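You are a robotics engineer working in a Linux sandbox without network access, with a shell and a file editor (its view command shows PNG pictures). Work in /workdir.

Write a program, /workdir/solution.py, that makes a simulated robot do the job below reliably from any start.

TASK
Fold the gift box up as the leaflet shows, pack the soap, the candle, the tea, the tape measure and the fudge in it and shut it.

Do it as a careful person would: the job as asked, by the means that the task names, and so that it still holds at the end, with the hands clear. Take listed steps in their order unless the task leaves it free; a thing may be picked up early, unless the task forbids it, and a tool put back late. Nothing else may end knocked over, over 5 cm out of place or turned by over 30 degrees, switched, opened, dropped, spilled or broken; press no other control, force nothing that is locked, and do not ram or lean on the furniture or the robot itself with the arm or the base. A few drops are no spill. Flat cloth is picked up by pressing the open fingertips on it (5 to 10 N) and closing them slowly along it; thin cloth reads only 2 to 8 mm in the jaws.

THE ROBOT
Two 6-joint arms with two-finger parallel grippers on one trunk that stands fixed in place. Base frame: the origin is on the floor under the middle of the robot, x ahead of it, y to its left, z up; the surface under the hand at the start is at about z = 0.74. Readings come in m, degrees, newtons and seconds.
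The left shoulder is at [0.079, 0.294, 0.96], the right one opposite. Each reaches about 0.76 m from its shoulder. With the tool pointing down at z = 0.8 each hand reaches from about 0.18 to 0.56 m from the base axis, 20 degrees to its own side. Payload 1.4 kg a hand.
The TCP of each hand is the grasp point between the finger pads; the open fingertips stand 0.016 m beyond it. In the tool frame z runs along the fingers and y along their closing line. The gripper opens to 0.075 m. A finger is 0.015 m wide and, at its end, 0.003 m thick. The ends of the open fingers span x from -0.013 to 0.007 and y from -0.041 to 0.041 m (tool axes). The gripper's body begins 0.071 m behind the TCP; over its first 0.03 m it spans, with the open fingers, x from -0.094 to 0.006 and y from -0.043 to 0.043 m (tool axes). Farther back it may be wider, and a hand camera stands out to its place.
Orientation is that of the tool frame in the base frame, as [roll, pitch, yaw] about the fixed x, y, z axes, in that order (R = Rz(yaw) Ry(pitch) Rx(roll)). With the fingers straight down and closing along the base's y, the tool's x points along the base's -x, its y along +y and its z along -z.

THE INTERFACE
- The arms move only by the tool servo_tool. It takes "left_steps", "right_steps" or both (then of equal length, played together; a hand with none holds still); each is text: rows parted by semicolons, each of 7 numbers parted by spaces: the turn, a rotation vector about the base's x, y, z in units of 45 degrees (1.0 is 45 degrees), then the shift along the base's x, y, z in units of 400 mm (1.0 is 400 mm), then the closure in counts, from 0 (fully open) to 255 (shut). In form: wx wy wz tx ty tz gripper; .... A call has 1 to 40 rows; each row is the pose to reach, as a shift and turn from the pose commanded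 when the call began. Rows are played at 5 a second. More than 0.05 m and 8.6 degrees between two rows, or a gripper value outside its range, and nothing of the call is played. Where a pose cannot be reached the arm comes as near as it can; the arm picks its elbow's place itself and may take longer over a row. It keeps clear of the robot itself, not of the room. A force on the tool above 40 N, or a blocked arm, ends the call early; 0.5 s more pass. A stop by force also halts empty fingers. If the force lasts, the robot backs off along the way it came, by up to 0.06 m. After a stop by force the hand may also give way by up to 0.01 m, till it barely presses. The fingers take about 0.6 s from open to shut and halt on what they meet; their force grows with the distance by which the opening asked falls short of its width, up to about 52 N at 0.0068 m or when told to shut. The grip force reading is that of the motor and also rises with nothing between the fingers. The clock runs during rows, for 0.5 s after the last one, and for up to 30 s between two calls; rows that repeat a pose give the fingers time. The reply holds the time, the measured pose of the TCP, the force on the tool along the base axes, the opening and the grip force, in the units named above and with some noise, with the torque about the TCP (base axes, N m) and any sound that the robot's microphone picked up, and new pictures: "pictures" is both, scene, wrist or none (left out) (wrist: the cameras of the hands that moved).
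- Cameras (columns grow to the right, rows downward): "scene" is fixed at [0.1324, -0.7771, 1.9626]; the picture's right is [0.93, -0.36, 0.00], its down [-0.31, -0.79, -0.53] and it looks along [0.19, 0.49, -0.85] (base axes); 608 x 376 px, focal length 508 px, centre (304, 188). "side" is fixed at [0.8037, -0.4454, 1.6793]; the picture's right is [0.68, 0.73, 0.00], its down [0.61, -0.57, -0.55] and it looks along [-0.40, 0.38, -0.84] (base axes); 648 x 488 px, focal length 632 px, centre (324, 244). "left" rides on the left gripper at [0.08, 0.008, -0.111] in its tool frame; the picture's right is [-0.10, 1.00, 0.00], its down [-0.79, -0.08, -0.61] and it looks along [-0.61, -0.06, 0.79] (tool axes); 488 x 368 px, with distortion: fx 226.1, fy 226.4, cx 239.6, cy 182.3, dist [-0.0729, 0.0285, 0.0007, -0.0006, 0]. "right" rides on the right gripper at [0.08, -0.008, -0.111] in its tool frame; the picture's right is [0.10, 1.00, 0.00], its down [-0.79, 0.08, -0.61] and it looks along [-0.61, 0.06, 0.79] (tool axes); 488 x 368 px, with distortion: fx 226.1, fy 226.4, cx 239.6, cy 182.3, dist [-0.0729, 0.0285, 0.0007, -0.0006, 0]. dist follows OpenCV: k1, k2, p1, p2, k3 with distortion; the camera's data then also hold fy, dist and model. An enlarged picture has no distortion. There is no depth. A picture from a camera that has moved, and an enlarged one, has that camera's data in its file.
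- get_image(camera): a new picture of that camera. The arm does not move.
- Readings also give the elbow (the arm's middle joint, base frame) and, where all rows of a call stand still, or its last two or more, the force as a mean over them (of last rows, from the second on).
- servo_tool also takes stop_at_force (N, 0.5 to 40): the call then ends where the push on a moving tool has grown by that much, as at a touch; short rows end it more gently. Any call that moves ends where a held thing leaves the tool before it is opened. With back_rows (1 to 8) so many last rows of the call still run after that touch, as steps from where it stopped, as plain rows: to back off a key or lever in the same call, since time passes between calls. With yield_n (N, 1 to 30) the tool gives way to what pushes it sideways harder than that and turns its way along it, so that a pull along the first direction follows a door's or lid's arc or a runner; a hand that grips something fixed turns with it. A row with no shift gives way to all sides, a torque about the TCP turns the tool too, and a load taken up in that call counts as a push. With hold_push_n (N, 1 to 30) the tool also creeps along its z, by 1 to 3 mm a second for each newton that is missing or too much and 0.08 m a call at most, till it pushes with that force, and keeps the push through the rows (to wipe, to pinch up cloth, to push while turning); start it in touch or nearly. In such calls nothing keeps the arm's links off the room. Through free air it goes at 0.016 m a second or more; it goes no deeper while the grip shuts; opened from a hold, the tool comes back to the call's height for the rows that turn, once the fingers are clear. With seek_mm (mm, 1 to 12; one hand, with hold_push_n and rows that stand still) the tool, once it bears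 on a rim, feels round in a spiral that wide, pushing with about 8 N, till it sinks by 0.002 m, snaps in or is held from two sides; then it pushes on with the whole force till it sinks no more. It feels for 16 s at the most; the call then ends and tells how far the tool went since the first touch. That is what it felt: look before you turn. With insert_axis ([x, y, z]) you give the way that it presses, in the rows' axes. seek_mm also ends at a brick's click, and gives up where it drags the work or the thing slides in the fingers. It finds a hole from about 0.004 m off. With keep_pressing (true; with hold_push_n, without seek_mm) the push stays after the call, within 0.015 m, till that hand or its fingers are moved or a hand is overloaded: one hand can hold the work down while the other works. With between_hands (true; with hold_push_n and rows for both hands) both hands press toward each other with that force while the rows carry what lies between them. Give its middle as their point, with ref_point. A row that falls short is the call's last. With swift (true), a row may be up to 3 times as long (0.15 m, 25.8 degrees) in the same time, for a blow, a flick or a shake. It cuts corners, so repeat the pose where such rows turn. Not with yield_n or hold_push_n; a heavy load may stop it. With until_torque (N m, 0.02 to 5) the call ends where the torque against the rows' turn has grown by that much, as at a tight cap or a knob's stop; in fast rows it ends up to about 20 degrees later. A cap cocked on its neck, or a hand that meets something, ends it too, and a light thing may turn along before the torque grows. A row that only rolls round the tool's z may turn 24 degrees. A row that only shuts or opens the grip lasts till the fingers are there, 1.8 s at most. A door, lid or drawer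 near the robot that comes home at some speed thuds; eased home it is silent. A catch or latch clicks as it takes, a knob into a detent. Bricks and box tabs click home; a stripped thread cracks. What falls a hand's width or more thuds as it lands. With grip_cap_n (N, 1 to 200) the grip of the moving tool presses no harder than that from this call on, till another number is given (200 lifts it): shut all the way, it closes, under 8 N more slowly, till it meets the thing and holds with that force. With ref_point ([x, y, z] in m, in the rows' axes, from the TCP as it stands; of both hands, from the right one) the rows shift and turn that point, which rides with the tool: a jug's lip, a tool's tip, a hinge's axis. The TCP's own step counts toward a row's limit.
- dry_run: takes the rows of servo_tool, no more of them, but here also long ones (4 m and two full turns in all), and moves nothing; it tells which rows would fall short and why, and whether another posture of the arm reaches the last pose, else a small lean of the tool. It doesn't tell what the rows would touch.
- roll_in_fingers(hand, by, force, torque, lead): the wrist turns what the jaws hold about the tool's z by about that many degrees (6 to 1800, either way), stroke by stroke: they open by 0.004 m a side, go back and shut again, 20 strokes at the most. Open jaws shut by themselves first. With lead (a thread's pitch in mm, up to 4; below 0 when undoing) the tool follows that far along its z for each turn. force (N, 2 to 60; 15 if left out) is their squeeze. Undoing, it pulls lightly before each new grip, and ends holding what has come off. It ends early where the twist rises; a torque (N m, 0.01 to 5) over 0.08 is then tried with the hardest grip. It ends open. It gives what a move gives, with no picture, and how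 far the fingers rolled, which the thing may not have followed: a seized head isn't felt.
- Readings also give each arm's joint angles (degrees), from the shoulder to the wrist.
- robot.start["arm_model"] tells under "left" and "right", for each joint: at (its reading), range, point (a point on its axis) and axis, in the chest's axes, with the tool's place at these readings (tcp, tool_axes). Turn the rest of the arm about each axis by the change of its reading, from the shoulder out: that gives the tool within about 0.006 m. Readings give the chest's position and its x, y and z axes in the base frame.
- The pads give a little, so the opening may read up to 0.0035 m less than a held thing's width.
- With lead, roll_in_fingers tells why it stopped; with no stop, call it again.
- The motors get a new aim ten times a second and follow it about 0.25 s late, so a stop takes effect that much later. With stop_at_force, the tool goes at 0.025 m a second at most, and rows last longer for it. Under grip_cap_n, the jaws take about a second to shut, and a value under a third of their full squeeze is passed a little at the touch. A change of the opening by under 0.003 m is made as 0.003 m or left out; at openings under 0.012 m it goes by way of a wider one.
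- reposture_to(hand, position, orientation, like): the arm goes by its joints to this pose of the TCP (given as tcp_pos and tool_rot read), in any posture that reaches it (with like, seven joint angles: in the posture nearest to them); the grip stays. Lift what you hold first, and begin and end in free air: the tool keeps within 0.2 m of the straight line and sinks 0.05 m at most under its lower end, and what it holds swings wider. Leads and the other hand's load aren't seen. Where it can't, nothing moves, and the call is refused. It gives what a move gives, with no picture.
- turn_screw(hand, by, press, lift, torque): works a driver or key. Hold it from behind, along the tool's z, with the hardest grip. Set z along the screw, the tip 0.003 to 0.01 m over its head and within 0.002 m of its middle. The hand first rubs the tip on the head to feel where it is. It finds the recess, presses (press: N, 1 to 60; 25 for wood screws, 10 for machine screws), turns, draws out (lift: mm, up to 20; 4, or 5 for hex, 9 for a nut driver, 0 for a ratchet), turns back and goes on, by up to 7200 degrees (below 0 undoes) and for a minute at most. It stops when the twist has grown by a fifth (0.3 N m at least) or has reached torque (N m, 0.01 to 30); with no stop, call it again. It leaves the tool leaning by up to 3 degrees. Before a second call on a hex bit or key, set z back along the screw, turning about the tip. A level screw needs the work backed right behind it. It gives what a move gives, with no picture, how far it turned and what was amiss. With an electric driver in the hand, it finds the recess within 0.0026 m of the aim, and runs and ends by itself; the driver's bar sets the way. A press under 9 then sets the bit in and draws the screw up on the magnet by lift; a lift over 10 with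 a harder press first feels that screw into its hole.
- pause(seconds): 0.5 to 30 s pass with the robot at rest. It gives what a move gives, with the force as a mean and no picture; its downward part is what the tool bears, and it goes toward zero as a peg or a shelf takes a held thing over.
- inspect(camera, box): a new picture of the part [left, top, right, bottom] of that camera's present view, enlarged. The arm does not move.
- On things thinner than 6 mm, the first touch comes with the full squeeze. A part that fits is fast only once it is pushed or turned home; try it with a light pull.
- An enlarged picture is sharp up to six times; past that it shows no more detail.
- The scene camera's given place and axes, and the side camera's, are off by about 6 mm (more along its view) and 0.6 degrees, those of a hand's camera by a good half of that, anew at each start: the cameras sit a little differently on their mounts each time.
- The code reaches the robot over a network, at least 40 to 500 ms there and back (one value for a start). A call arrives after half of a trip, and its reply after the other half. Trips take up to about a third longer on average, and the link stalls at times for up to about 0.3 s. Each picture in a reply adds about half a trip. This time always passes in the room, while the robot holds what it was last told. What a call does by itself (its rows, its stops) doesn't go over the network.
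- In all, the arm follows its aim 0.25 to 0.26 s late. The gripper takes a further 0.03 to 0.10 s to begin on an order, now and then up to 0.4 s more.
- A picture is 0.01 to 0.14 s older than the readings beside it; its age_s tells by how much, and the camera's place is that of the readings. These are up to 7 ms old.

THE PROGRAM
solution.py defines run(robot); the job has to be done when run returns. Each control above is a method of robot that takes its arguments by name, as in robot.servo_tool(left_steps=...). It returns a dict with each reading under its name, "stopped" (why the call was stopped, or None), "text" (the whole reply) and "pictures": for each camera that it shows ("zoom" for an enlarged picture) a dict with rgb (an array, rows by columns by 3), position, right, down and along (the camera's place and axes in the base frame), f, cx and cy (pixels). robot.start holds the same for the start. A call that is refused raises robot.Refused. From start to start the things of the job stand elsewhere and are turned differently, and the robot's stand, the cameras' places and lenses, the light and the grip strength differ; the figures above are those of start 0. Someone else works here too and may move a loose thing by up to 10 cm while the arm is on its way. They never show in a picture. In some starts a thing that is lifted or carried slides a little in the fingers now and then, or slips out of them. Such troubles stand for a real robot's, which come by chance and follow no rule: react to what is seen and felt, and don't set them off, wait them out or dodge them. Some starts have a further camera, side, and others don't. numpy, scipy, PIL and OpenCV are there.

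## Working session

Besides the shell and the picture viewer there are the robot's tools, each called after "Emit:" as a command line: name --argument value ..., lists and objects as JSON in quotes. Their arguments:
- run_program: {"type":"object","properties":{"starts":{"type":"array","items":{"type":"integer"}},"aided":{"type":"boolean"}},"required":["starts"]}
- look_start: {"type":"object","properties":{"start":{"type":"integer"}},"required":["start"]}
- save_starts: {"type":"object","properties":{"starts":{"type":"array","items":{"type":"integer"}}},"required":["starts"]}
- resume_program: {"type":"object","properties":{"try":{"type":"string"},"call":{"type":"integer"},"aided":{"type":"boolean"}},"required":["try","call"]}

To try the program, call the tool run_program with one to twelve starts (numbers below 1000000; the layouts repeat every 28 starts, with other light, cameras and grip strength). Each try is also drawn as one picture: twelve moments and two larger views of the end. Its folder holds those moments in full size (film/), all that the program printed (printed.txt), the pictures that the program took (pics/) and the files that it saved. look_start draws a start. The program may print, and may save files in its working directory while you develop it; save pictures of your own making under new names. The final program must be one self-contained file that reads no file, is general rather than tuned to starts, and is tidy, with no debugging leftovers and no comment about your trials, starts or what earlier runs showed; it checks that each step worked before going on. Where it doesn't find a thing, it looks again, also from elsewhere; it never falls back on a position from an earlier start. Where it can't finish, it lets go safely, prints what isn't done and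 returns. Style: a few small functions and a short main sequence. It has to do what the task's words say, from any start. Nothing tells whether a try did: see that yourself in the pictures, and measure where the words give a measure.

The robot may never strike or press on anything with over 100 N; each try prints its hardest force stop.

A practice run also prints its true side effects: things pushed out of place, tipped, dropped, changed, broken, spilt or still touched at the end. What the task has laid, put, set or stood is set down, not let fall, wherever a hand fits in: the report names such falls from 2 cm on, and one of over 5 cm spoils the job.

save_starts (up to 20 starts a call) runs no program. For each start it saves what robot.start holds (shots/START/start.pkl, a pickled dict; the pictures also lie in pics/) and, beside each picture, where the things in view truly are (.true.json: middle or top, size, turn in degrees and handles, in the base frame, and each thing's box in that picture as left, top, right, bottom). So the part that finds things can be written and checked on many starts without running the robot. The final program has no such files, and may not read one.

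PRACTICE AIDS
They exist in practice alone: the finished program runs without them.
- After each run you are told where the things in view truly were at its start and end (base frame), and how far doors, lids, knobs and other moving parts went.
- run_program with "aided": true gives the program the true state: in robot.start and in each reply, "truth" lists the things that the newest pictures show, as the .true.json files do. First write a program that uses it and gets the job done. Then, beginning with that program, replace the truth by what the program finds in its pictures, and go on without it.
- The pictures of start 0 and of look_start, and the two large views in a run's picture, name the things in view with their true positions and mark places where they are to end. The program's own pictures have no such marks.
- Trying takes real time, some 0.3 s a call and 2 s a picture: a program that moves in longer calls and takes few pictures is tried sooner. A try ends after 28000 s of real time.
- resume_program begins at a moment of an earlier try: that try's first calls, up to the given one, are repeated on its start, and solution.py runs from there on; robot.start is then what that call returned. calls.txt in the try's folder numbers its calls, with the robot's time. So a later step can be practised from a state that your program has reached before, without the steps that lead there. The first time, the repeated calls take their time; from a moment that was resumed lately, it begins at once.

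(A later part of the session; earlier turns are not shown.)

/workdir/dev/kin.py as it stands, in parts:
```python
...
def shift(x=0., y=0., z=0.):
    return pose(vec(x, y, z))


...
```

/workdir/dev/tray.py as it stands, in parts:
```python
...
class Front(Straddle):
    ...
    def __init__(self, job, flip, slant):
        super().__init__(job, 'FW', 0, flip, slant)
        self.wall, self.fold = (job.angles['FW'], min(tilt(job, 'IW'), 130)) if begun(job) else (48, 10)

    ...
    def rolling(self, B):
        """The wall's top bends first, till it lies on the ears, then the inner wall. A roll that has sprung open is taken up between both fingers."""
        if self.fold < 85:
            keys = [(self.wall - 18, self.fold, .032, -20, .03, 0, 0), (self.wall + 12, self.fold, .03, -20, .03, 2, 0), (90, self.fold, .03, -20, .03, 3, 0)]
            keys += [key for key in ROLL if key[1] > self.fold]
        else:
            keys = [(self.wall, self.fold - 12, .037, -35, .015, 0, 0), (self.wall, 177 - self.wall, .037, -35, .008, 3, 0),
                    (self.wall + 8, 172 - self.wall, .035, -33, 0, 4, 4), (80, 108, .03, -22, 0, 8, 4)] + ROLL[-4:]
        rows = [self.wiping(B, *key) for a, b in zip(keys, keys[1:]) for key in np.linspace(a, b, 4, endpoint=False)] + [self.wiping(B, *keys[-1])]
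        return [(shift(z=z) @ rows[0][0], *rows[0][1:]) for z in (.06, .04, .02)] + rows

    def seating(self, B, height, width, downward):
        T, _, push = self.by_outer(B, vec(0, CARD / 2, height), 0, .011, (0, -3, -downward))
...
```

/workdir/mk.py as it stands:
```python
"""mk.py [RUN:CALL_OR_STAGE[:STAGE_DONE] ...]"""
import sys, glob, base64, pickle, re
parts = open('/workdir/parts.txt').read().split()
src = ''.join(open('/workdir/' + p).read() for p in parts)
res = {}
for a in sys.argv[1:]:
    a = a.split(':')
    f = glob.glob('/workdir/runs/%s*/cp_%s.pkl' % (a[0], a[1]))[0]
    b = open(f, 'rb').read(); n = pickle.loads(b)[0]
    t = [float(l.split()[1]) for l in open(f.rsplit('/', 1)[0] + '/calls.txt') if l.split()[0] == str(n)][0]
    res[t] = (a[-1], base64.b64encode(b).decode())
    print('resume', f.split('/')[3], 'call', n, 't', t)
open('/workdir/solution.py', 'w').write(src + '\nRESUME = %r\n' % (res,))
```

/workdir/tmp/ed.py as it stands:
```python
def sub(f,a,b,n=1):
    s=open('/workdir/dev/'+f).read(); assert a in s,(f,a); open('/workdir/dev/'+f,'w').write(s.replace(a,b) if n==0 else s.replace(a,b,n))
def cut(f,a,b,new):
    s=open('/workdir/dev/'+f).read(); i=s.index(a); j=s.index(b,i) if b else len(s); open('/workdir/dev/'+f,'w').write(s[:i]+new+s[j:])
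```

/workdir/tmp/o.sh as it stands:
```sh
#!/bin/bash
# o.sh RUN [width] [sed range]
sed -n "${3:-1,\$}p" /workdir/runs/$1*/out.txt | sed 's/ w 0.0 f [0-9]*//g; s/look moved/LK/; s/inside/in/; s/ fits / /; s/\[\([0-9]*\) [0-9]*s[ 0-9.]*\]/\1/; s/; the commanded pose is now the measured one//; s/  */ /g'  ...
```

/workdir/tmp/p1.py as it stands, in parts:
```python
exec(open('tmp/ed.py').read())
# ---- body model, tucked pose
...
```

Emit:
resume_program --try "074_start1" --call 359 --aided true

```text
start 1: the program ran to its end; ended at 987 s after 48 calls; force stops 0; side effects: none; picture: runs/082_start1/film.png
truly, at the start (base frame, m): gift box middle [0.38, 0.093, 0.741], turned 156.0 degrees; soap middle [0.312, 0.461, 0.75], turned 132.0 degrees; gift box inside top [0.379, 0.091, 0.743], turned 156.0 degrees; candle middle [0.427, 0.374, 0.75], turned 95.0 degrees; tea middle [0.545, 0.331, 0.75], turned 177.0 degrees; tape measure middle [0.326, -0.393, 0.749], turned -90.0 degrees; fudge middle [0.54, -0.351, 0.75], turned 144.0 degrees; gift box right side middle [0.279, 0.138, 0.741], turned to 0.0 degrees (shut 90.0, open 0.0); gift box right front ear middle [0.326, 0.245, 0.741], turned to -0.0 degrees (shut 90.0, open 0.0); gift box right back ear middle [0.232, 0.032, 0.741], turned to 0.0 degrees (shut 90.0, open 0.0); gift box front wall middle [0.427, 0.199, 0.741], turned to -0.0 degrees (shut 90.0, open 0.0); gift box wall top middle [0.439, 0.225, 0.741], turned to -0.0 degrees (shut 90.0, open 0.0); gift box inner wall middle [0.45, 0.25, 0.741], turned to 0.0 degrees (shut 90.0, open 0.0); gift box back wall middle [0.333, -0.013, 0.741], turned to -0.0 degrees (shut 90.0, open 0.0); gift box left side middle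 [0.482, 0.048, 0.741], turned to 0.0 degrees (shut 90.0, open 0.0); gift box left front ear middle [0.529, 0.155, 0.741], turned to -0.0 degrees (shut 90.0, open 0.0)
truly, at the end (base frame, m): gift box middle [0.378, -0.008, 0.741], turned 180.0 degrees; soap middle [0.262, 0.556, 0.75], turned -120.0 degrees; gift box inside top [0.378, -0.01, 0.743], turned 180.0 degrees; candle middle [0.353, 0.557, 0.75], turned -168.0 degrees; tea middle [0.46, 0.561, 0.75], turned -149.0 degrees; tape measure middle [0.275, -0.553, 0.749], turned -59.0 degrees; fudge middle [0.385, -0.556, 0.75], turned 151.0 degrees; gift box lid flap middle [0.376, -0.342, 0.742], turned to 0.0 degrees (shut 90.0, open 0.0); gift box right lid wing middle [0.275, -0.238, 0.742], turned to 0.1 degrees (shut 90.0, open 0.0)
truly, parts that move: gift box right side turns from 90 (shut) to 0 (open) degrees: 0 at the start, 0 to 83.1 on the way, 83 at the end; gift box right front ear turns from 90 (shut) to 0 (open) degrees: -0 at the start, -0 to 89.6 on the way, 89.1 at the end; gift box right back ear turns from 90 (shut) to 0 (open) degrees: 0 at the start, 0 to 90.8 on the way, 90.6 at the end; gift box front wall turns from 90 (shut) to 0 (open) degrees: -0 at the start, -0 to 89.7 on the way, 41.5 at the end; gift box wall top turns from 90 (shut) to 0 (open) degrees: -0 at the start, -2.5 to 5.7 on the way, 1.3 at the end; gift box inner wall turns from 90 (shut) to 0 (open) degrees: 0 at the start, 0 to 30.8 on the way, 20.8 at the end; gift box back wall turns from 90 (shut) to 0 (open) degrees: -0 at the start, -0.1 to 0.1 on the way, -0 at the end; gift box left side turns from 90 (shut) to 0 (open) degrees: 0 at the start, 0 to 82 on the way, 76.9 at the end
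```

```bash
cd /workdir; tmp/o.sh 082 200 | sed 's/| r .*//'
```

```text
360 pin at [(0, 0.025, 0)]: [2.59 0.043] 
366 lifted FW=89.6 IW=14.1 LBE=87.0 LFE=89.5 RBE=90.8 RFE=89.5 RS=83.0 WT=5.4 
367 let go FW=44.9 IW=9.9 LS=81.9 WT=1.4 
369 rolled FW=33.6 IW=12.2 LFE=87.5 WT=-1.5 | l 3,-88,41 d 3,5,-16 F -0,-1,1 w 65.7 f 0 
370 rolling FW=20.0 | l 3,-97,30 d 3,-2,-20 F 0,2,2 w 65.5 f 0 
371 rolling FW=8.7 | l 2,-105,21 d 2,-14,-24 F 3,-1,2 w 56.3 f 0 
372 rolling | l 2,-106,17 d 2,-22,-23 F 1,-1,2 w 44.5 f 0 
373 rolling FW=11.5 | l 5,-100,14 d 5,-20,-20 F 2,-3,2 w 35.9 f 0 
374 rolling FW=22.7 | l 4,-87,14 d 4,-7,-14 F 2,-0,0 w 29.8 f 0 
375 rolling LFE=89.4 | l -0,-77,15 d -0,5,-9 F 2,-3,0 w 26.9 f 0 
376 rolling LFE=91.6 | l 1,-78,11 d 1,6,-10 F -0,1,-0 w 21.0 f 0 
377 rolling LFE=104.4 | l -3,-77,15 d -3,11,-4 F 1,-2,0 
trying again: the front wall is not between the fingers
381 LK -3,-2,0 263/1 err -2,1,-0.1 FW=22.7(-0.9) RFE=89.2(-4.0) LFE=87.5(-2.3) IW=5.4(+0.4) RBE=90.7(+3.7) LS=76.9(-0.1)
CHECKPOINT front 381
382 pin at [(0, 0.025, 0)]: [5.564 0.056] 
388 lifted FW=89.7 IW=17.1 LFE=89.5 WT=3.7 
389 let go FW=44.3 IW=14.7 LFE=87.5 WT=1.4 
391 rolled FW=47.1 IW=21.7 | l 7,-97,35 d 7,-4,-22 F 0,-1,1 w 65.9 f 0 
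392 rolling FW=41.9 | l 5,-103,27 d 5,-9,-24 F -1,0,1 w 65.7 f 0 
393 rolling | l 3,-111,17 d 3,-20,-27 F 2,-2,1 w 56.7 f 0 
394 rolling FW=43.9 IW=23.7 WT=2.1 | l 3,-113,17 d 3,-28,-24 F 2,-3,1 w 44.9 f 0 
395 rolling FW=46.7 IW=30.8 WT=4.8 | l 5,-112,18 d 5,-32,-17 F 3,-5,5 w 34.4 f 2 
396 rolling FW=55.3 IW=25.1 WT=3.5 | l 5,-108,21 d 5,-27,-7 F 4,-7,6 w 34.0 f 15 
397 rolling FW=64.4 IW=20.0 WT=1.7 | l 5,-102,25 d 5,-20,0 F 5,-6,8 w 34.2 f 16 
398 rolling FW=62.3 IW=22.0 | l 6,-102,24 d 6,-18,3 F 0,-5,10 w 34.2 f 16 
399 rolling FW=79.3 IW=8.3 WT=-2.5 | l 5,-92,28 d 5,-5,9 F 5,-5,6 w 33.6 f 38 
trying again: the front wall is not between the fingers
 unsure 144 58
407 LK -2,25,-1 349/8 err -0,-1,-0.6
CHECKPOINT front2 407
```

```bash
cd /workdir; cat > tmp/p.py <<'EOF'
exec(open('tmp/ed.py').read())
sub('tray.py', "[(shift(z=z) @ rows[0][0], *rows[0][1:]) for z in (.06, .04, .02)] + rows\n\n    def seating", "[(rows[0][0] @ shift(z=-back), *rows[0][1:]) for back in (.07, .045, .02)] + rows\n\n    def seating")
sub('tray.py', "(self.wall - 18, self.fold, .032,", "(self.wall - 24, self.fold, .032,")
sub('tray.py', "else (48, 10)", "else (45, 11)")
EOF
python3 tmp/p.py; python3 mk.py 074_start1:359:ears
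```

```text
resume 074_start1 call 359 t 859.3
```

Emit:
resume_program --try "074_start1" --call 359 --aided true

```text
start 1: the program ran to its end; ended at 976 s after 47 calls; force stops 0; side effects: none; picture: runs/083_start1/film.png
truly, at the start (base frame, m): gift box middle [0.38, 0.093, 0.741], turned 156.0 degrees; soap middle [0.312, 0.461, 0.75], turned 132.0 degrees; gift box inside top [0.379, 0.091, 0.743], turned 156.0 degrees; candle middle [0.427, 0.374, 0.75], turned 95.0 degrees; tea middle [0.545, 0.331, 0.75], turned 177.0 degrees; tape measure middle [0.326, -0.393, 0.749], turned -90.0 degrees; fudge middle [0.54, -0.351, 0.75], turned 144.0 degrees; gift box right side middle [0.279, 0.138, 0.741], turned to 0.0 degrees (shut 90.0, open 0.0); gift box right front ear middle [0.326, 0.245, 0.741], turned to -0.0 degrees (shut 90.0, open 0.0); gift box right back ear middle [0.232, 0.032, 0.741], turned to 0.0 degrees (shut 90.0, open 0.0); gift box front wall middle [0.427, 0.199, 0.741], turned to -0.0 degrees (shut 90.0, open 0.0); gift box wall top middle [0.439, 0.225, 0.741], turned to -0.0 degrees (shut 90.0, open 0.0); gift box inner wall middle [0.45, 0.25, 0.741], turned to 0.0 degrees (shut 90.0, open 0.0); gift box back wall middle [0.333, -0.013, 0.741], turned to -0.0 degrees (shut 90.0, open 0.0); gift box left side middle [0.482, 0.048, 0.741], turned to 0.0 degrees (shut 90.0, open 0.0); gift box left front ear middle [0.529, 0.155, 0.741], turned to -0.0 degrees (shut 90.0, open 0.0)
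truly, at the end (base frame, m): gift box middle [0.377, 0.021, 0.741], turned -179.0 degrees; soap middle [0.262, 0.556, 0.75], turned -120.0 degrees; gift box inside top [0.377, 0.02, 0.743], turned -179.0 degrees; candle middle [0.353, 0.557, 0.75], turned -168.0 degrees; tea middle [0.46, 0.561, 0.75], turned -149.0 degrees; tape measure middle [0.275, -0.553, 0.749], turned -59.0 degrees; fudge middle [0.385, -0.556, 0.75], turned 151.0 degrees; gift box lid flap middle [0.38, -0.312, 0.741], turned to 0.0 degrees (shut 90.0, open 0.0)
truly, parts that move: gift box right side turns from 90 (shut) to 0 (open) degrees: 0 at the start, 0 to 92 on the way, 83.2 at the end; gift box right front ear turns from 90 (shut) to 0 (open) degrees: -0 at the start, -0 to 109.6 on the way, 87.4 at the end; gift box right back ear turns from 90 (shut) to 0 (open) degrees: 0 at the start, 0 to 90.8 on the way, 90.7 at the end; gift box front wall turns from 90 (shut) to 0 (open) degrees: -0 at the start, -0 to 92 on the way, 51.2 at the end; gift box wall top turns from 90 (shut) to 0 (open) degrees: -0 at the start, -0 to 59.3 on the way, 18.5 at the end; gift box inner wall turns from 90 (shut) to 0 (open) degrees: 0 at the start, 0 to 120.3 on the way, 70.1 at the end; gift box back wall turns from 90 (shut) to 0 (open) degrees: -0 at the start, -0.1 to 0.2 on the way, 0.1 at the end; gift box left side turns from 90 (shut) to 0 (open) degrees: 0 at the start, 0 to 82 on the way, 82 at the end
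```

```bash
cd /workdir; tmp/o.sh 083 200 | sed 's/| r .*//'
```

```text
360 pin at [(0, 0.025, 0)]: [2.59 0.043] 
366 lifted FW=89.3 IW=14.5 LBE=87.0 LFE=89.5 RBE=90.8 RFE=89.5 RS=83.0 WT=5.8 
367 let go FW=43.5 IW=9.9 LS=81.9 WT=1.4 
369 rolled FW=92.0 IW=27.7 LFE=103.4 RFE=105.8 WT=51.4 | l 0,-80,52 d 0,13,-5 F 1,-1,6 w 65.9 f 1 
370 rolling FW=90.9 IW=37.7 LFE=102.5 RFE=101.2 WT=53.8 | l -0,-80,45 d -0,15,-6 F 1,3,6 w 66.1 f 2 
371 rolling FW=84.5 IW=70.2 LFE=88.9 RFE=88.9 RS=86.1 | l -2,-88,31 d -2,4,-13 F 3,2,4 w 58.4 f 2 
372 rolling FW=87.3 IW=92.3 RS=87.0 WT=52.6 | l -1,-90,24 d -1,-6,-16 F 3,1,2 w 44.9 f 1 
373 rolling FW=88.1 IW=98.7 | l -1,-85,21 d -1,-5,-14 F 2,-1,3 w 34.4 f 1 
374 rolling IW=99.7 WT=51.0 | l 0,-82,18 d 0,-2,-10 F 2,0,2 w 29.8 f 1 
375 rolling FW=88.8 IW=105.4 | l 1,-84,16 d 1,-2,-8 F 2,-3,1 w 25.6 f 3 
 NOTE 376 stopped in row 5 (left hand): the held thing left the tool [-0.2, -0.8, 0.7] [-1.3, -1.9, 5.2]
376 rolling IW=111.5 WT=51.8 | l 1,-86,15 d 0,0,0 F 0,1,1 w 20.2 f 3 
377 rolling FW=90.5 IW=120.3 LFE=90.0 RFE=90.0 RS=87.7 WT=59.1 | l 1,-92,14 d 1,-4,-5 F 2,-5,-1 w 8.4 f 39 
378 rolling | l 2,-93,16 d 2,-5,-2 F -1,-5,10 w 8.8 f 14 
 NOTE 379 stopped in row 5 (left hand): the held thing left the tool [0.7, 0.1, 2.3] [-0.2, -3.6, 5.3]
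379 rolling WT=58.4 | l -1,-91,4 d 0,0,0 F -1,-0,2 w 9.5 f 10 
380 rolling WT=59.2 | l 1,-92,7 d 1,-4,-2 F 0,-4,12 w 9.5 f 10 
384 LK -3,-2,-0 209/1 err -2,-0,-0.5 IW=51.5(+1.2) FW=51.3(-3.9) LFE=87.5(+2.4) RS=83.2(-1.8)
CHECKPOINT front 384
385 pin at [(0, 0.025, 0)]: [5.564 0.056] IW=70.2 RFE=89.1
390 rolled WT=32.6 | l 5,-118,50 d 5,1,-1 F 1,-0,1 w 60.9 f 0 
391 rolling FW=66.0 IW=79.8 LFE=106.3 RFE=102.5 RS=86.6 WT=35.6 | l 1,-95,41 d 1,7,8 F 0,-0,6 w 46.6 f 2 
 NOTE 392 stopped in row 5 (left hand): the held thing left the tool [-0.1, -0.1, 0.1] [-0.8, -1.8, 5.3]
392 rolling FW=69.8 IW=84.3 LFE=110.0 RFE=106.0 RS=91.4 | l 2,-91,40 d 0,0,0 F 0,0,0 w 37.8 f 7 
393 rolling FW=74.8 RFE=109.2 WT=33.7 | l 2,-88,45 d 2,-6,3 F 1,-6,10 w 37.2 f 3 
394 rolling FW=77.1 IW=93.2 WT=24.4 | l 1,-86,47 d 1,-6,12 F 3,-3,15 w 36.1 f 10 
395 rolling FW=79.3 IW=98.5 LFE=110.8 WT=18.4 | l 2,-86,47 d 2,-5,19 F 2,-6,16 w 35.7 f 13 
396 rolling FW=81.2 IW=100.0 WT=16.4 | l 2,-85,46 d 2,-4,22 F 2,-7,16 w 35.7 f 12 
397 rolling FW=82.2 RFE=107.8 | l 4,-84,46 d 4,0,25 F -0,-4,20 w 35.7 f 13 
398 rolling FW=85.9 IW=113.9 RFE=94.8 RS=86.2 WT=0.7 | l 2,-84,45 d 2,4,26 F 3,-8,12 w 33.2 f 35 
trying again: the front wall is not between the fingers
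 unsure 157 51
406 LK -1,-5,-0 276/13 err -1,-2,-0.8
CHECKPOINT front2 406
```

```bash
cd /workdir; ls; cat parts.txt; wc -l dev/*.py; cat tmp/e_all.py; ls runs | tail -20
```

```text
dev
mk.py
mont.py
old
parts.txt
pics
runs
shots
show.sh
solution.py
start0
tmp
dev/kin.py dev/rig.py dev/box.py dev/things.py dev/view.py dev/sight.py dev/find.py dev/plan.py dev/look.py dev/slide.py dev/fold.py dev/tray.py dev/pack.py dev/lid.py dev/job.py dev/dbg.py tmp/e.py
    19 dev/aid.py
    50 dev/box.py
   137 dev/dbg.py
    34 dev/fake.py
   101 dev/find.py
   143 dev/fold.py
    12 dev/job.py
   149 dev/kin.py
    95 dev/lid.py
   146 dev/look.py
    77 dev/model0.py
   175 dev/pack.py
   238 dev/plan.py
   179 dev/rig.py
    54 dev/rig0.py
   206 dev/sight.py
   125 dev/slide.py
    29 dev/things.py
   215 dev/tray.py
    63 dev/view.py
  2247 total


def run(robot):
    stages(robot, ALL)
074_start5
074_start7
074_start8
074_start9
075_start0
075_start1
075_start2
075_start3
075_start4
075_start5
075_start6
075_start7
076_start1
077_start1
078_start1
079_start1
080_start1
081_start1
082_start1
083_start1
```

```bash
cd /workdir; cat dev/box.py dev/fold.py dev/tray.py
```

```text
# ---------------------------------------------------------------- the box


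def mirrored(points):
    return [(-x, y) for x, y in points[::-1]]


def both(*points):
    return list(points) + mirrored(points)


# The flat blank in mm, x to the box's right and y toward the lid: parent, hinge, outward heading, outline.
PANELS = {
    'base': (None, (0, 0), 90, both((86.5, -91.7), (86.5, 91.6))),
    'FW': ('base', (0, -91.7), -90, both((88, -140.5), (88, -91.7))),
    'WT': ('FW', (0, -140.5), -90, both((85, -147.4), (87, -140.5))),
    'IW': ('WT', (0, -147.4), -90, both((32, -196), (33, -199), (64, -199), (65, -196), (81, -196), (84.5, -147.4))),
    'BW': ('base', (0, 91.6), 90, both((88, 91.6), (88, 140.7))),
    'LID': ('BW', (0, 140.7), 90, both((82, 140.7), (82, 313.6))),
    'LF': ('LID', (0, 313.6), 90, both((78, 313.6), (66, 354))),
    'RS': ('base', (86.5, 0), 0, [(86.5, -90), (135.6, -90), (135.6, 90), (86.5, 90)]),
    'RFE': ('RS', (112, -88), -90, [(90, -150), (124, -150), (134, -130), (134, -88), (90, -88)]),
    'RBE': ('RS', (112, 88), 90, [(90, 88), (134, 88), (134, 125), (124, 146), (90, 146)]),
    'RLW': ('LID', (82, 242), 0, [(82, 147), (96, 152), (110, 168), (122, 192), (122, 292), (82, 308)]),
}
PANELS.update({'L' + name[1:]: (parent.replace('RS', 'LS'), (-x, y), 180 - way, mirrored(shape))
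               for name, (parent, (x, y), way, shape) in PANELS.items() if name[0] == 'R'})
CARD = .003
HINGES = {name: planar(x / 1000, y / 1000, way - 90) @ shift(z=CARD / 2) for name, (_, (x, y), way, _) in PANELS.items()}
SHAPES = {name: apply(inv(HINGES[name]), vec(*np.transpose(p[3]) / 1000, CARD / 2)) for name, p in PANELS.items()}
WIDTH = dict({name: shape[:, 1].max() for name, shape in SHAPES.items()}, IW=.0486)
BALANCE = (0, .062, 0)
CREASE = .29


def folded(angles):
    """Each panel's frame in the box's: on its crease, x along that, y out along the panel, z to its inside."""
    out = {'base': HINGES['base']}
    for name, (parent, *_) in list(PANELS.items())[1:]:
        out[name] = out[parent] @ inv(HINGES[parent]) @ HINGES[name] @ spin('x', angles[name])
    return out


def rim(angles, step=.02, without=()):
    """Points along the edges of all panels."""
    return np.vstack([apply(T, np.linspace(a, b, 1 + int(norm(b - a) / step), endpoint=False))
                      for name, T in folded(angles).items() if name not in without
                      for a, b in zip(SHAPES[name], np.roll(SHAPES[name], -1, 0))])


# ---------------------------------------------------------------- folding a panel up between the fingers

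BEND = {'RS': 162, 'LS': 162, 'IW': 45, 'RLW': 167, 'LLW': 167, 'LF': 170}
STANDS = {'RS': 85, 'LS': 85, 'IW': 4.5, 'RLW': 87, 'LLW': 87, 'LF': 87}


def unit(degrees):
    return np.array([0, np.cos(np.radians(degrees)), np.sin(np.radians(degrees))])


def tilt(job, name):
    return job.angles[name] + job.angles['WT'] * (name == 'IW')


def tilted(name, angle):
    """The angles of the creases that bend when a panel is tilted so far; the inner wall has two."""
    return {'WT': angle / 2, 'IW': angle / 2} if name == 'IW' else {name: angle}


class Straddle:
    """The hand astride a crease, closing across it. Points are in the crease's frame, with y outward and z up."""

    def __init__(self, job, name, along, flip, slant):
        self.name = name
        self.crease = folded({**job.angles, **tilted(name, 0)})[next(iter(tilted(name, 0)))] @ shift(along)
        self.turn = spin('z', 90 - 90 * flip) @ spin('y', -slant)

    def edge(self, angle):
        """The lower corner of the panel's free edge."""
        return (self.name == 'IW') * WIDTH['WT'] * unit(angle / 2) + WIDTH[self.name] * unit(angle) + CARD / 2 * unit(angle - 90)

    def jaws(self, B, inner, lean, opening, *forces):
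        """Pose, opening and push, given the inner fingertip's place and the lean toward the inside."""
        H = B @ self.crease
        T = H @ pose(inner + opening / 2 * unit(lean) + (0, 0, .003 * max(0, unit(lean)[2]))) @ spin('x', 180 + lean) @ self.turn
        return T, opening, FREE + wrench(T, *((apply(H, p), H[:3, :3] @ f) for p, f in forces))


class Stroke(Straddle):
    """One fingertip holds the card down inside a crease, while the other finger brings the panel up and over.

    The panel's edge cannot slide on the pad until it stands steeply to the closing line, so at first the
    hand rolls with it. A flat panel thus rises only a little; the next stroke gets farther round it."""

    def __init__(self, job, name, along, flip, slant, most):
        super().__init__(job, name, along, flip, slant)
        self.start, self.force = tilt(job, name), 23
        self.flat = self.edge(self.start)[2] < .0045
        free = WIDE - self.edge(self.start)[1]
        self.most = min(most, 30 if self.flat else 90)
        self.plan(max(.012, free / 2 - .002) if self.flat else np.clip(free - .008, .012, WIDTH[name] + .008))

    def plan(self, inside):
        """The panel's angles and the hand's leans, with the inner fingertip so far inside the crease."""
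        self.inner, self.steps, most, width = np.array([0, -inside, CARD / 2]), [], self.most, WIDTH[self.name]
        grip = 0 if self.flat else (self.edge(self.start) - self.inner)[2]
        for angle in np.arange(self.start, BEND[self.name] + 1.75, 3.5):
            span, over = self.edge(angle) - self.inner, .8 * width * unit(angle) + CARD / 2 * unit(angle - 90) - self.inner
            rolling = np.degrees(np.arctan2(span[2], span[1]) - np.arcsin(min(1, grip / norm(span))))
            if (rolling > most + 1 and angle - most < 58) or (angle - 90 > most and (inside * unit(most)[2] < .019 or inside < width * unit(180 - angle)[1] + .005)):
                break
            lean = min(most, max(rolling, angle - 85))
            self.steps.append((angle, lean if angle < 130 else min(lean, np.degrees(np.arctan2(over[2], over[1])))))

    def touch(self, angle, lean):
        """Where the outer finger meets the panel."""
        beyond = (self.edge(angle) - self.inner) @ unit(lean + 90) / (unit(angle) @ unit(lean + 90))
        return self.edge(angle) - unit(angle) * (beyond if angle - 90 > lean else 0)

    def row(self, B, angle, lean, opening=None, part=1):
        outer, bend = self.touch(angle, lean), min(1, (angle - self.start) / 12)
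        lift = CREASE / norm(outer) * bend * unit(angle + 90)
        return self.jaws(B, self.inner, lean, opening or (outer - self.inner) @ unit(lean), (outer, lift), (self.inner, (0, -4 * bend, -part * self.force) - lift))


def strokes(job, name):
    ways, card = [], rim(job.angles, .01, without=[name, 'IW', 'WT'])
    span = {'RS': .045, 'LS': .045, 'IW': 0}.get(name, .03)
    for along, flip, slant, most in itertools.product({-span, 0, span}, (1, -1), (-24, -12, 0, 12, 24), (38, 30)):
        stroke = Stroke(job, name, along, flip, slant, most)
        steepest = max(stroke.steps, key=lambda step: step[::-1])
        first, last = (stroke.row(np.eye(4), *step, WIDE)[0] for step in (stroke.steps[0], steepest))
        keys = np.array([first, stroke.row(np.eye(4), *steepest)[0], shift(z=.06) @ first, last @ shift(z=-.04)])
        gap = min(clear_of_box(T, width, card) for T, width in zip(keys, (WIDE, .03, WIDE, WIDE)))
        if gap > 0:
            cost = abs(along) * 30 + (slant / 12) ** 2 + (38 - most) * .5 + 500 * max(0, .006 - gap)
            rests = apply(stroke.crease, [stroke.inner, stroke.edge(0) * stroke.flat])
            ways += [Way(hand, keys, .07, cost, rests, [21, 15], stroke=stroke) for hand in SIDE]
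    return ways


def close_on_edge(job, hand, stroke):
    """Come down astride the crease and close on the panel's edge. A low panel stops the jaws, which tells where the inner finger stands."""
    first, low = stroke.steps[0], stroke.start < 27
    T, _, push = stroke.row(job.box, first[0], -1 * stroke.flat, WIDE)
    travel(job, hand, shift(z=.07) @ T, WIDE, height=.06)
    job.move(hand, shift(z=.009) @ T, step=.012)
    job.settle(hand)
    job.plant(hand, T, push)
    note(job, 'pressed %s inside %.0f to %.0f lean %.0f' % (stroke.name, -1000 * stroke.inner[1], *stroke.steps[-1]))
    stroke.force -= np.clip(job.force(hand)[2] - 26, 0, 5)
    span, push = stroke.row(job.box, *first)[1], push * stroke.force / 23
    rows = [(T, width, push) if stroke.flat else stroke.row(job.box, *first, width) for width in np.linspace(WIDE, span, 5)]
    rows += [(rows[-1][0], span - (.014 if low else .006), rows[-1][2])] * (5 if low else 2)
    job.play(hand, rows, grip_cap_n=18 if stroke.flat else 14 if stroke.steps[-1][0] < 135 else 20)
    note(job, 'closed')
    if job.opening(hand) < span - .011:
        raise Trouble('the finger missed the edge')
    if low and not stroke.flat:
        stroke.plan(max(.01, job.opening(hand) + .001 - span - stroke.inner[1]))


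def make_stroke(job, hand, stroke):
    rest(job, OTHER[hand])
    close_on_edge(job, hand, stroke)
    rows, tight = [stroke.row(job.box, *step) for step in stroke.steps], .014 if stroke.flat else .003
    job.angles.update(tilted(stroke.name, .6 * (stroke.steps[-1][0] - (24 if stroke.name == 'IW' else 12))))
    job.play(hand, [(T, width - tight, push) for T, width, push in rows[1:] + rows[-1:] * 4])
    note(job, 'top')
    steepest = max(stroke.steps, key=lambda step: step[::-1])
    opening = np.r_[np.arange(stroke.row(job.box, *steepest)[1], WIDE, .004), WIDE]
    job.play(hand, rows[:stroke.steps.index(steepest):-2] + [stroke.row(job.box, *steepest, width, .87) for width in opening])
    back_off(job, hand, WIDE, .04)


def fold_panel(job, name):
    for _ in range(18):
        if tilt(job, name) > STANDS[name]:
            return
        way, = arrange(job, lambda: [strokes(job, name)], lambda: [strokes(imagined(job, **{name: 45}), name)] * (name != 'IW'))
        with attempt(job, way.hand, [name]):
            make_stroke(job, way.hand, way.stroke)
    raise Trouble('the %s does not stay up' % name)


def fold_up(job, *names):
    """Fold these panels up, the handiest first."""
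    names = list(names)
    while names:
        names.sort(key=lambda name: best(job, strokes(job, name))[1])
        fold_panel(job, names.pop())


# ---------------------------------------------------------------- ears and front wall: one hand works, one holds the box down


WALL = -.088
BEND.update(RFE=161, LFE=161, RBE=164, LBE=164)
STANDS.update(RFE=84, LFE=84, RBE=86, LBE=86)


def pins(hand, places):
    def way(x, y):
        poses = lambda B: upright(hand, apply(B, [(x, y, CARD), (x, y, .07)]), None, 4, 14)
        return Way(hand, poses, .06, abs(x) * 40, [(x, y, 0)], [14])
    return [way(x, y) for x, y in places]


def pin(job, ways, work, poses, force):
    """Hold the box down with open fingertips, as far from the working hand as need be."""
    q = job.arms[work].solve(poses)

    def worth(way):
        T = way.poses(job.box)[0]
        gap = min(between_arms(job, {work: q, way.hand: job.arms[way.hand].solve(T)}).min(),
                  clear_of_box(T, way.width, apply(poses, hand_points(.05)).reshape(-1, 3)), clear_of_box(poses, .05, apply(T, hand_points(way.width))))
        return min(way.score(job, job.box[None])[0], 12) - 400 * max(0, .05 - gap) - 30 * norm(T[:2, 3] - poses[0, :2, 3]), gap
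    way = max(ways, key=worth)
    T, above = way.poses(job.box)
    note(job, 'pin at %s: %s' % (way.rests, np.round(worth(way), 3)))
    travel(job, way.hand, above, way.width)
    job.move(way.hand, shift(z=.01) @ T, step=.02)
    job.press(way.hand, T, down(force))


def ear_hold(job, name, flip, angles):
    """Poses that hold an ear by its faces from above, its side wall upright."""
    side = PANELS[name][0]
    E = np.array([folded({**job.angles, side: 90, name: angle})[name] for angle in angles])
    return planar(*apply(E, (0, .044, 0))[:, :2].T, np.degrees(np.arctan2(flip * E[:, 1, 1], flip * E[:, 0, 1]))) @ shift(z=.025) @ DOWN


def ear_steps(job, name):
    hand = job.front if name[1] == 'F' else OTHER[job.front]
    ways = []
    for flip in (1, -1) if job.angles[name] < 60 else (1,):
        T = ear_hold(job, name, flip, np.r_[np.linspace(job.angles[name], BEND[name], 4), 90])
        ways.append(Way(hand, np.r_[T, shift(z=.045) @ T[[0, -1]]], .03, 1.5 * (1 - flip), flip=flip))
    places = itertools.product((-.03, 0, .03), (.06, .116, .17, .21) if name[1] == 'F' else (-.045,) if job.angles['FW'] > 10 else (-.06, -.116, -.17))
    return [ways, pins(OTHER[hand], places)]


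def turn_ear(job, name, way):
    hand = way.hand
    T = ear_hold(job, name, way.flip, np.r_[np.arange(job.angles[name], BEND[name], 6), [BEND[name]] * 10, np.linspace(BEND[name], 96, 10)])
    T = job.box @ T
    if not job.arms[OTHER[hand]].push.any():
        rest(job, hand)
        pin(job, ear_steps(job, name)[1], hand, T, 14)
    top = apply(job.box @ folded(job.angles)[name], (0, .044, 0))
    top = 2 * top - apply(job.box @ folded({**job.angles, PANELS[name][0]: 90})[name], (0, .044, 0))
    over = pose((*top[:2], .025), T[0, :3, :3])
    travel(job, hand, shift(z=.05) @ over, .065)
    job.move(hand, over, step=.015)
    job.play(hand, [(between(over, T[0], t), .065 * (1 - t), FREE) for t in (.2, .4, .6, .8, 1, 1, 1, 1, 1, 1)], grip_cap_n=20)
    note(job, 'holds %s flip %d' % (name, way.flip))
    job.play(hand, [(P, 0, FREE) for P in T[:-10]]); note(job, 'top')
    job.play(hand, [(P, 0, FREE) for P in T[-10:]])
    job.angles[name] = 88
    back_off(job, hand, .035)


def fold_ear(job, name, then=None):
    for _ in range(4):
        if job.angles[name] > STANDS[name]:
            return
        way = arrange(job, lambda: ear_steps(job, name), lambda: ear_steps(job, then) if then else [])[0]
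        with attempt(job, way.hand, [name]):
            turn_ear(job, name, way)
    raise Trouble('the ear %s does not stay in' % name)


def fold_ears(job):
    for first, second in (('RFE', 'LFE'), ('RBE', 'LBE')):
        fold_ear(job, first, second)
        fold_ear(job, second)
        for hand in SIDE:
            rest(job, hand)


# Front wall's angle, fold, place on the inner wall, hand's lean, gap to the front wall, push of the inner finger and of the outer one.
ROLL = [(90, 22, .03, -20, .03, 8, 0), (90, 45, .028, -20, .03, 9, 0), (89, 65, .028, -20, .03, 9, 0), (84, 82, .028, -20, .028, 9.5, -1),
        (82, 98, .028, -19, .02, 10, -1), (82, 112, .029, -16, .007, 10, 0), (83, 126, .031, -12, 0, 10, 3), (84, 140, .033, -8, 0, 9, 6),
        (86, 150, .033, -5, 0, 9, 9), (87, 160, .033, -5, 0, 9, 10)]
SEAT = [(.018, 0, 0), (.016, .0085, 8), (.012, .0085, 14), (.008, .0085, 20)]


def begun(job):
    return job.angles['FW'] > 30 or tilt(job, 'IW') > 45


class Front(Straddle):
    """The hand across the front wall, which rises together with the inner wall as one long flap."""

    REACH = WIDTH['FW'] + WIDTH['WT'] + WIDTH['IW']

    def __init__(self, job, flip, slant):
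        super().__init__(job, 'FW', 0, flip, slant)
        self.wall, self.fold = (job.angles['FW'], min(tilt(job, 'IW'), 130)) if begun(job) else (45, 11)

    def by_outer(self, B, outer, lean, opening, force=(0, 0, 0)):
        return self.jaws(B, outer - opening * unit(lean), lean, opening, (outer, force))

    def lifting(self, B):
        """The outer finger slips under the flap's edge and carries it up."""
        rows = [self.by_outer(B, vec(0, self.REACH + .014, z), -35, .05) for z in (.06, .04, .025, .012, .006, .002)]
        rows += [self.by_outer(B, vec(0, self.REACH + y, 0), -35, .05, (0, -2, -3)) for y in np.arange(.014, -.009, -.0025)]
        for angle in np.arange(2, 89, 3.5):
            radius, lean, opening, thrust = (np.interp(angle, (0, 40, 88), v) for v in ((.096, .086, .084), (-35, -30, -15), (.05, .04, .03), (4, 2, 0)))
            rows.append(self.by_outer(B, radius * unit(angle), lean, opening, 3 * min(1, angle / 12) * unit(angle + 90) - thrust * unit(angle)))
        return rows + rows[-1:] * 2 + [self.by_outer(B, radius * unit(angle), -15, .03) for radius, angle in ((.09, 70), (.1, 55), (.12, 50), (.14, 50))]

    def wiping(self, B, wall, fold, along, lean, gap, press, inward):
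        """The inner fingertip presses on the inner wall, so far along it, and the outer one keeps a gap from the front wall or backs it."""
        out = unit(wall - 90)
        inner = WIDTH['FW'] * unit(wall) + WIDTH['WT'] * unit(wall + min(.8 * fold, 80)) + along * unit(wall + fold) + CARD / 2 * unit(wall + fold - 90)
        opening = (CARD / 2 + gap - inner @ out) / (unit(lean) @ out)
        return self.jaws(B, inner, lean, opening, (inner, press * unit(wall + 90 + fold)), (inner + opening * unit(lean), -inward * out))

    def rolling(self, B):
        """The wall's top bends first, till it lies on the ears, then the inner wall. A roll that has sprung open is taken up between both fingers."""
        if self.fold < 85:
            keys = [(self.wall - 24, self.fold, .032, -20, .03, 0, 0), (self.wall + 12, self.fold, .03, -20, .03, 2, 0), (90, self.fold, .03, -20, .03, 3, 0)]
            keys += [key for key in ROLL if key[1] > self.fold]
        else:
            keys = [(self.wall, self.fold - 12, .037, -35, .015, 0, 0), (self.wall, 177 - self.wall, .037, -35, .008, 3, 0),
                    (self.wall + 8, 172 - self.wall, .035, -33, 0, 4, 4), (80, 108, .03, -22, 0, 8, 4)] + ROLL[-4:]
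        rows = [self.wiping(B, *key) for a, b in zip(keys, keys[1:]) for key in np.linspace(a, b, 4, endpoint=False)] + [self.wiping(B, *keys[-1])]
        return [(rows[0][0] @ shift(z=-back), *rows[0][1:]) for back in (.07, .045, .02)] + rows

    def seating(self, B, height, width, downward):
        T, _, push = self.by_outer(B, vec(0, CARD / 2, height), 0, .011, (0, -3, -downward))
        return [(T, width, push)] * 5


def front_steps(job):
    ways = []
    for flip, slant in itertools.product((1, -1), (-15, 0, 15)):
        front = Front(job, flip, slant)
        rows = front.rolling(np.eye(4))[::-1] + ([] if begun(job) else front.lifting(np.eye(4)))
        keys = [row[0] for row in rows[::6]]
        ways.append(Way(job.front, np.array(keys), .05, abs(slant) * .2, [(0, -.085, 0), (0, -.21, 0)], [8], front=front))
    holds = []
    for yaw, slant in ((0, -15), (180, 15), (0, 0), (180, 0), (270, 0)):
        T = shift(0, .025, CARD) @ spin('y', slant) @ spin('x', -26 if slant or yaw == 270 else -16) @ spin('z', yaw) @ DOWN
        holds.append(Way(OTHER[job.front], np.array([T, shift(z=.07) @ T]), 0, 0 if slant else 3, [(0, .025, 0)], [18]))
    return [ways, holds]


def roll_front(job, way):
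    hand, other = way.hand, job.arms[OTHER[way.hand]]
    lifting, rolling = way.front.lifting(job.box), way.front.rolling(job.box)
    rest(job, hand)
    pin(job, front_steps(job)[1], hand, np.array([row[0] for row in lifting + rolling]), 18)
    NN = 28
    pinned = (other.goal, other.width, other.push)
    if not begun(job):
        travel(job, hand, lifting[0][0], lifting[0][1], height=.06)
        job.play(hand, lifting[:-6]); note(job, 'lifted')
        job.play(hand, lifting[-6:]); note(job, 'let go')
    travel(job, hand, rolling[0][0], rolling[0][1], height=.08)
    job.play(hand, rolling[:-NN], grip_cap_n=14); note(job, 'rolled')
    parts = [(rolling[k:][:4] + [rolling[k + 3]], 14) for k in range(-NN, 0, 4)]
    for k, (rows, cap) in enumerate(parts + [(way.front.seating(job.box, *how), 40) for how in SEAT]):
        if k > len(parts) and not .0065 < job.opening(hand) < .013:
            raise Trouble('the front wall is not between the fingers')
        with contextlib.suppress(Slipped):
            job.play_together({hand: rows, other.hand: [pinned] * len(rows)}, grip_cap_n=cap)
        note(job, 'rolling')
    job.angles.update(tilted('IW', 170), FW=88, RS=88, LS=88, RFE=90, LFE=90)
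    back_off(job, hand, .03)
    back_off(job, other.hand)


def wall_presses(job):
    ways = []
    for hand, yaw, slant in itertools.product(SIDE, (90, 270), (-10, 0, 10)):
        T = shift(0, WALL + .001, .052) @ spin('y', slant) @ spin('z', yaw) @ DOWN
        ways.append(Way(hand, np.array([T, shift(z=.03) @ T]), 0, abs(slant) * .2, [(0, WALL, 0)], [22]))
    return ways


def seat_front(job, way):
    T, above = way.poses(job.box)
    rest(job, OTHER[way.hand])
    travel(job, way.hand, above, 0, height=.08)
    job.move(way.hand, shift(z=.012) @ T, step=.01)
    job.settle(way.hand)
    job.press(way.hand, T, down(26)); note(job, 'seated')
    back_off(job, way.hand)


def lock_front(job):
    for _ in range(4):
        if not begun(job):
            fold_panel(job, 'IW')
        way = arrange(job, lambda: front_steps(job))[0]
        with attempt(job, way.hand, ['FW', 'IW']):
            roll_front(job, way)
        if tilt(job, 'IW') > 160:
            way, = arrange(job, lambda: [wall_presses(job)])
            with attempt(job, way.hand, ['IW']):
                seat_front(job, way)
        if tilt(job, 'IW') > 172:
            return
    raise Trouble('the inner wall does not click in')
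```

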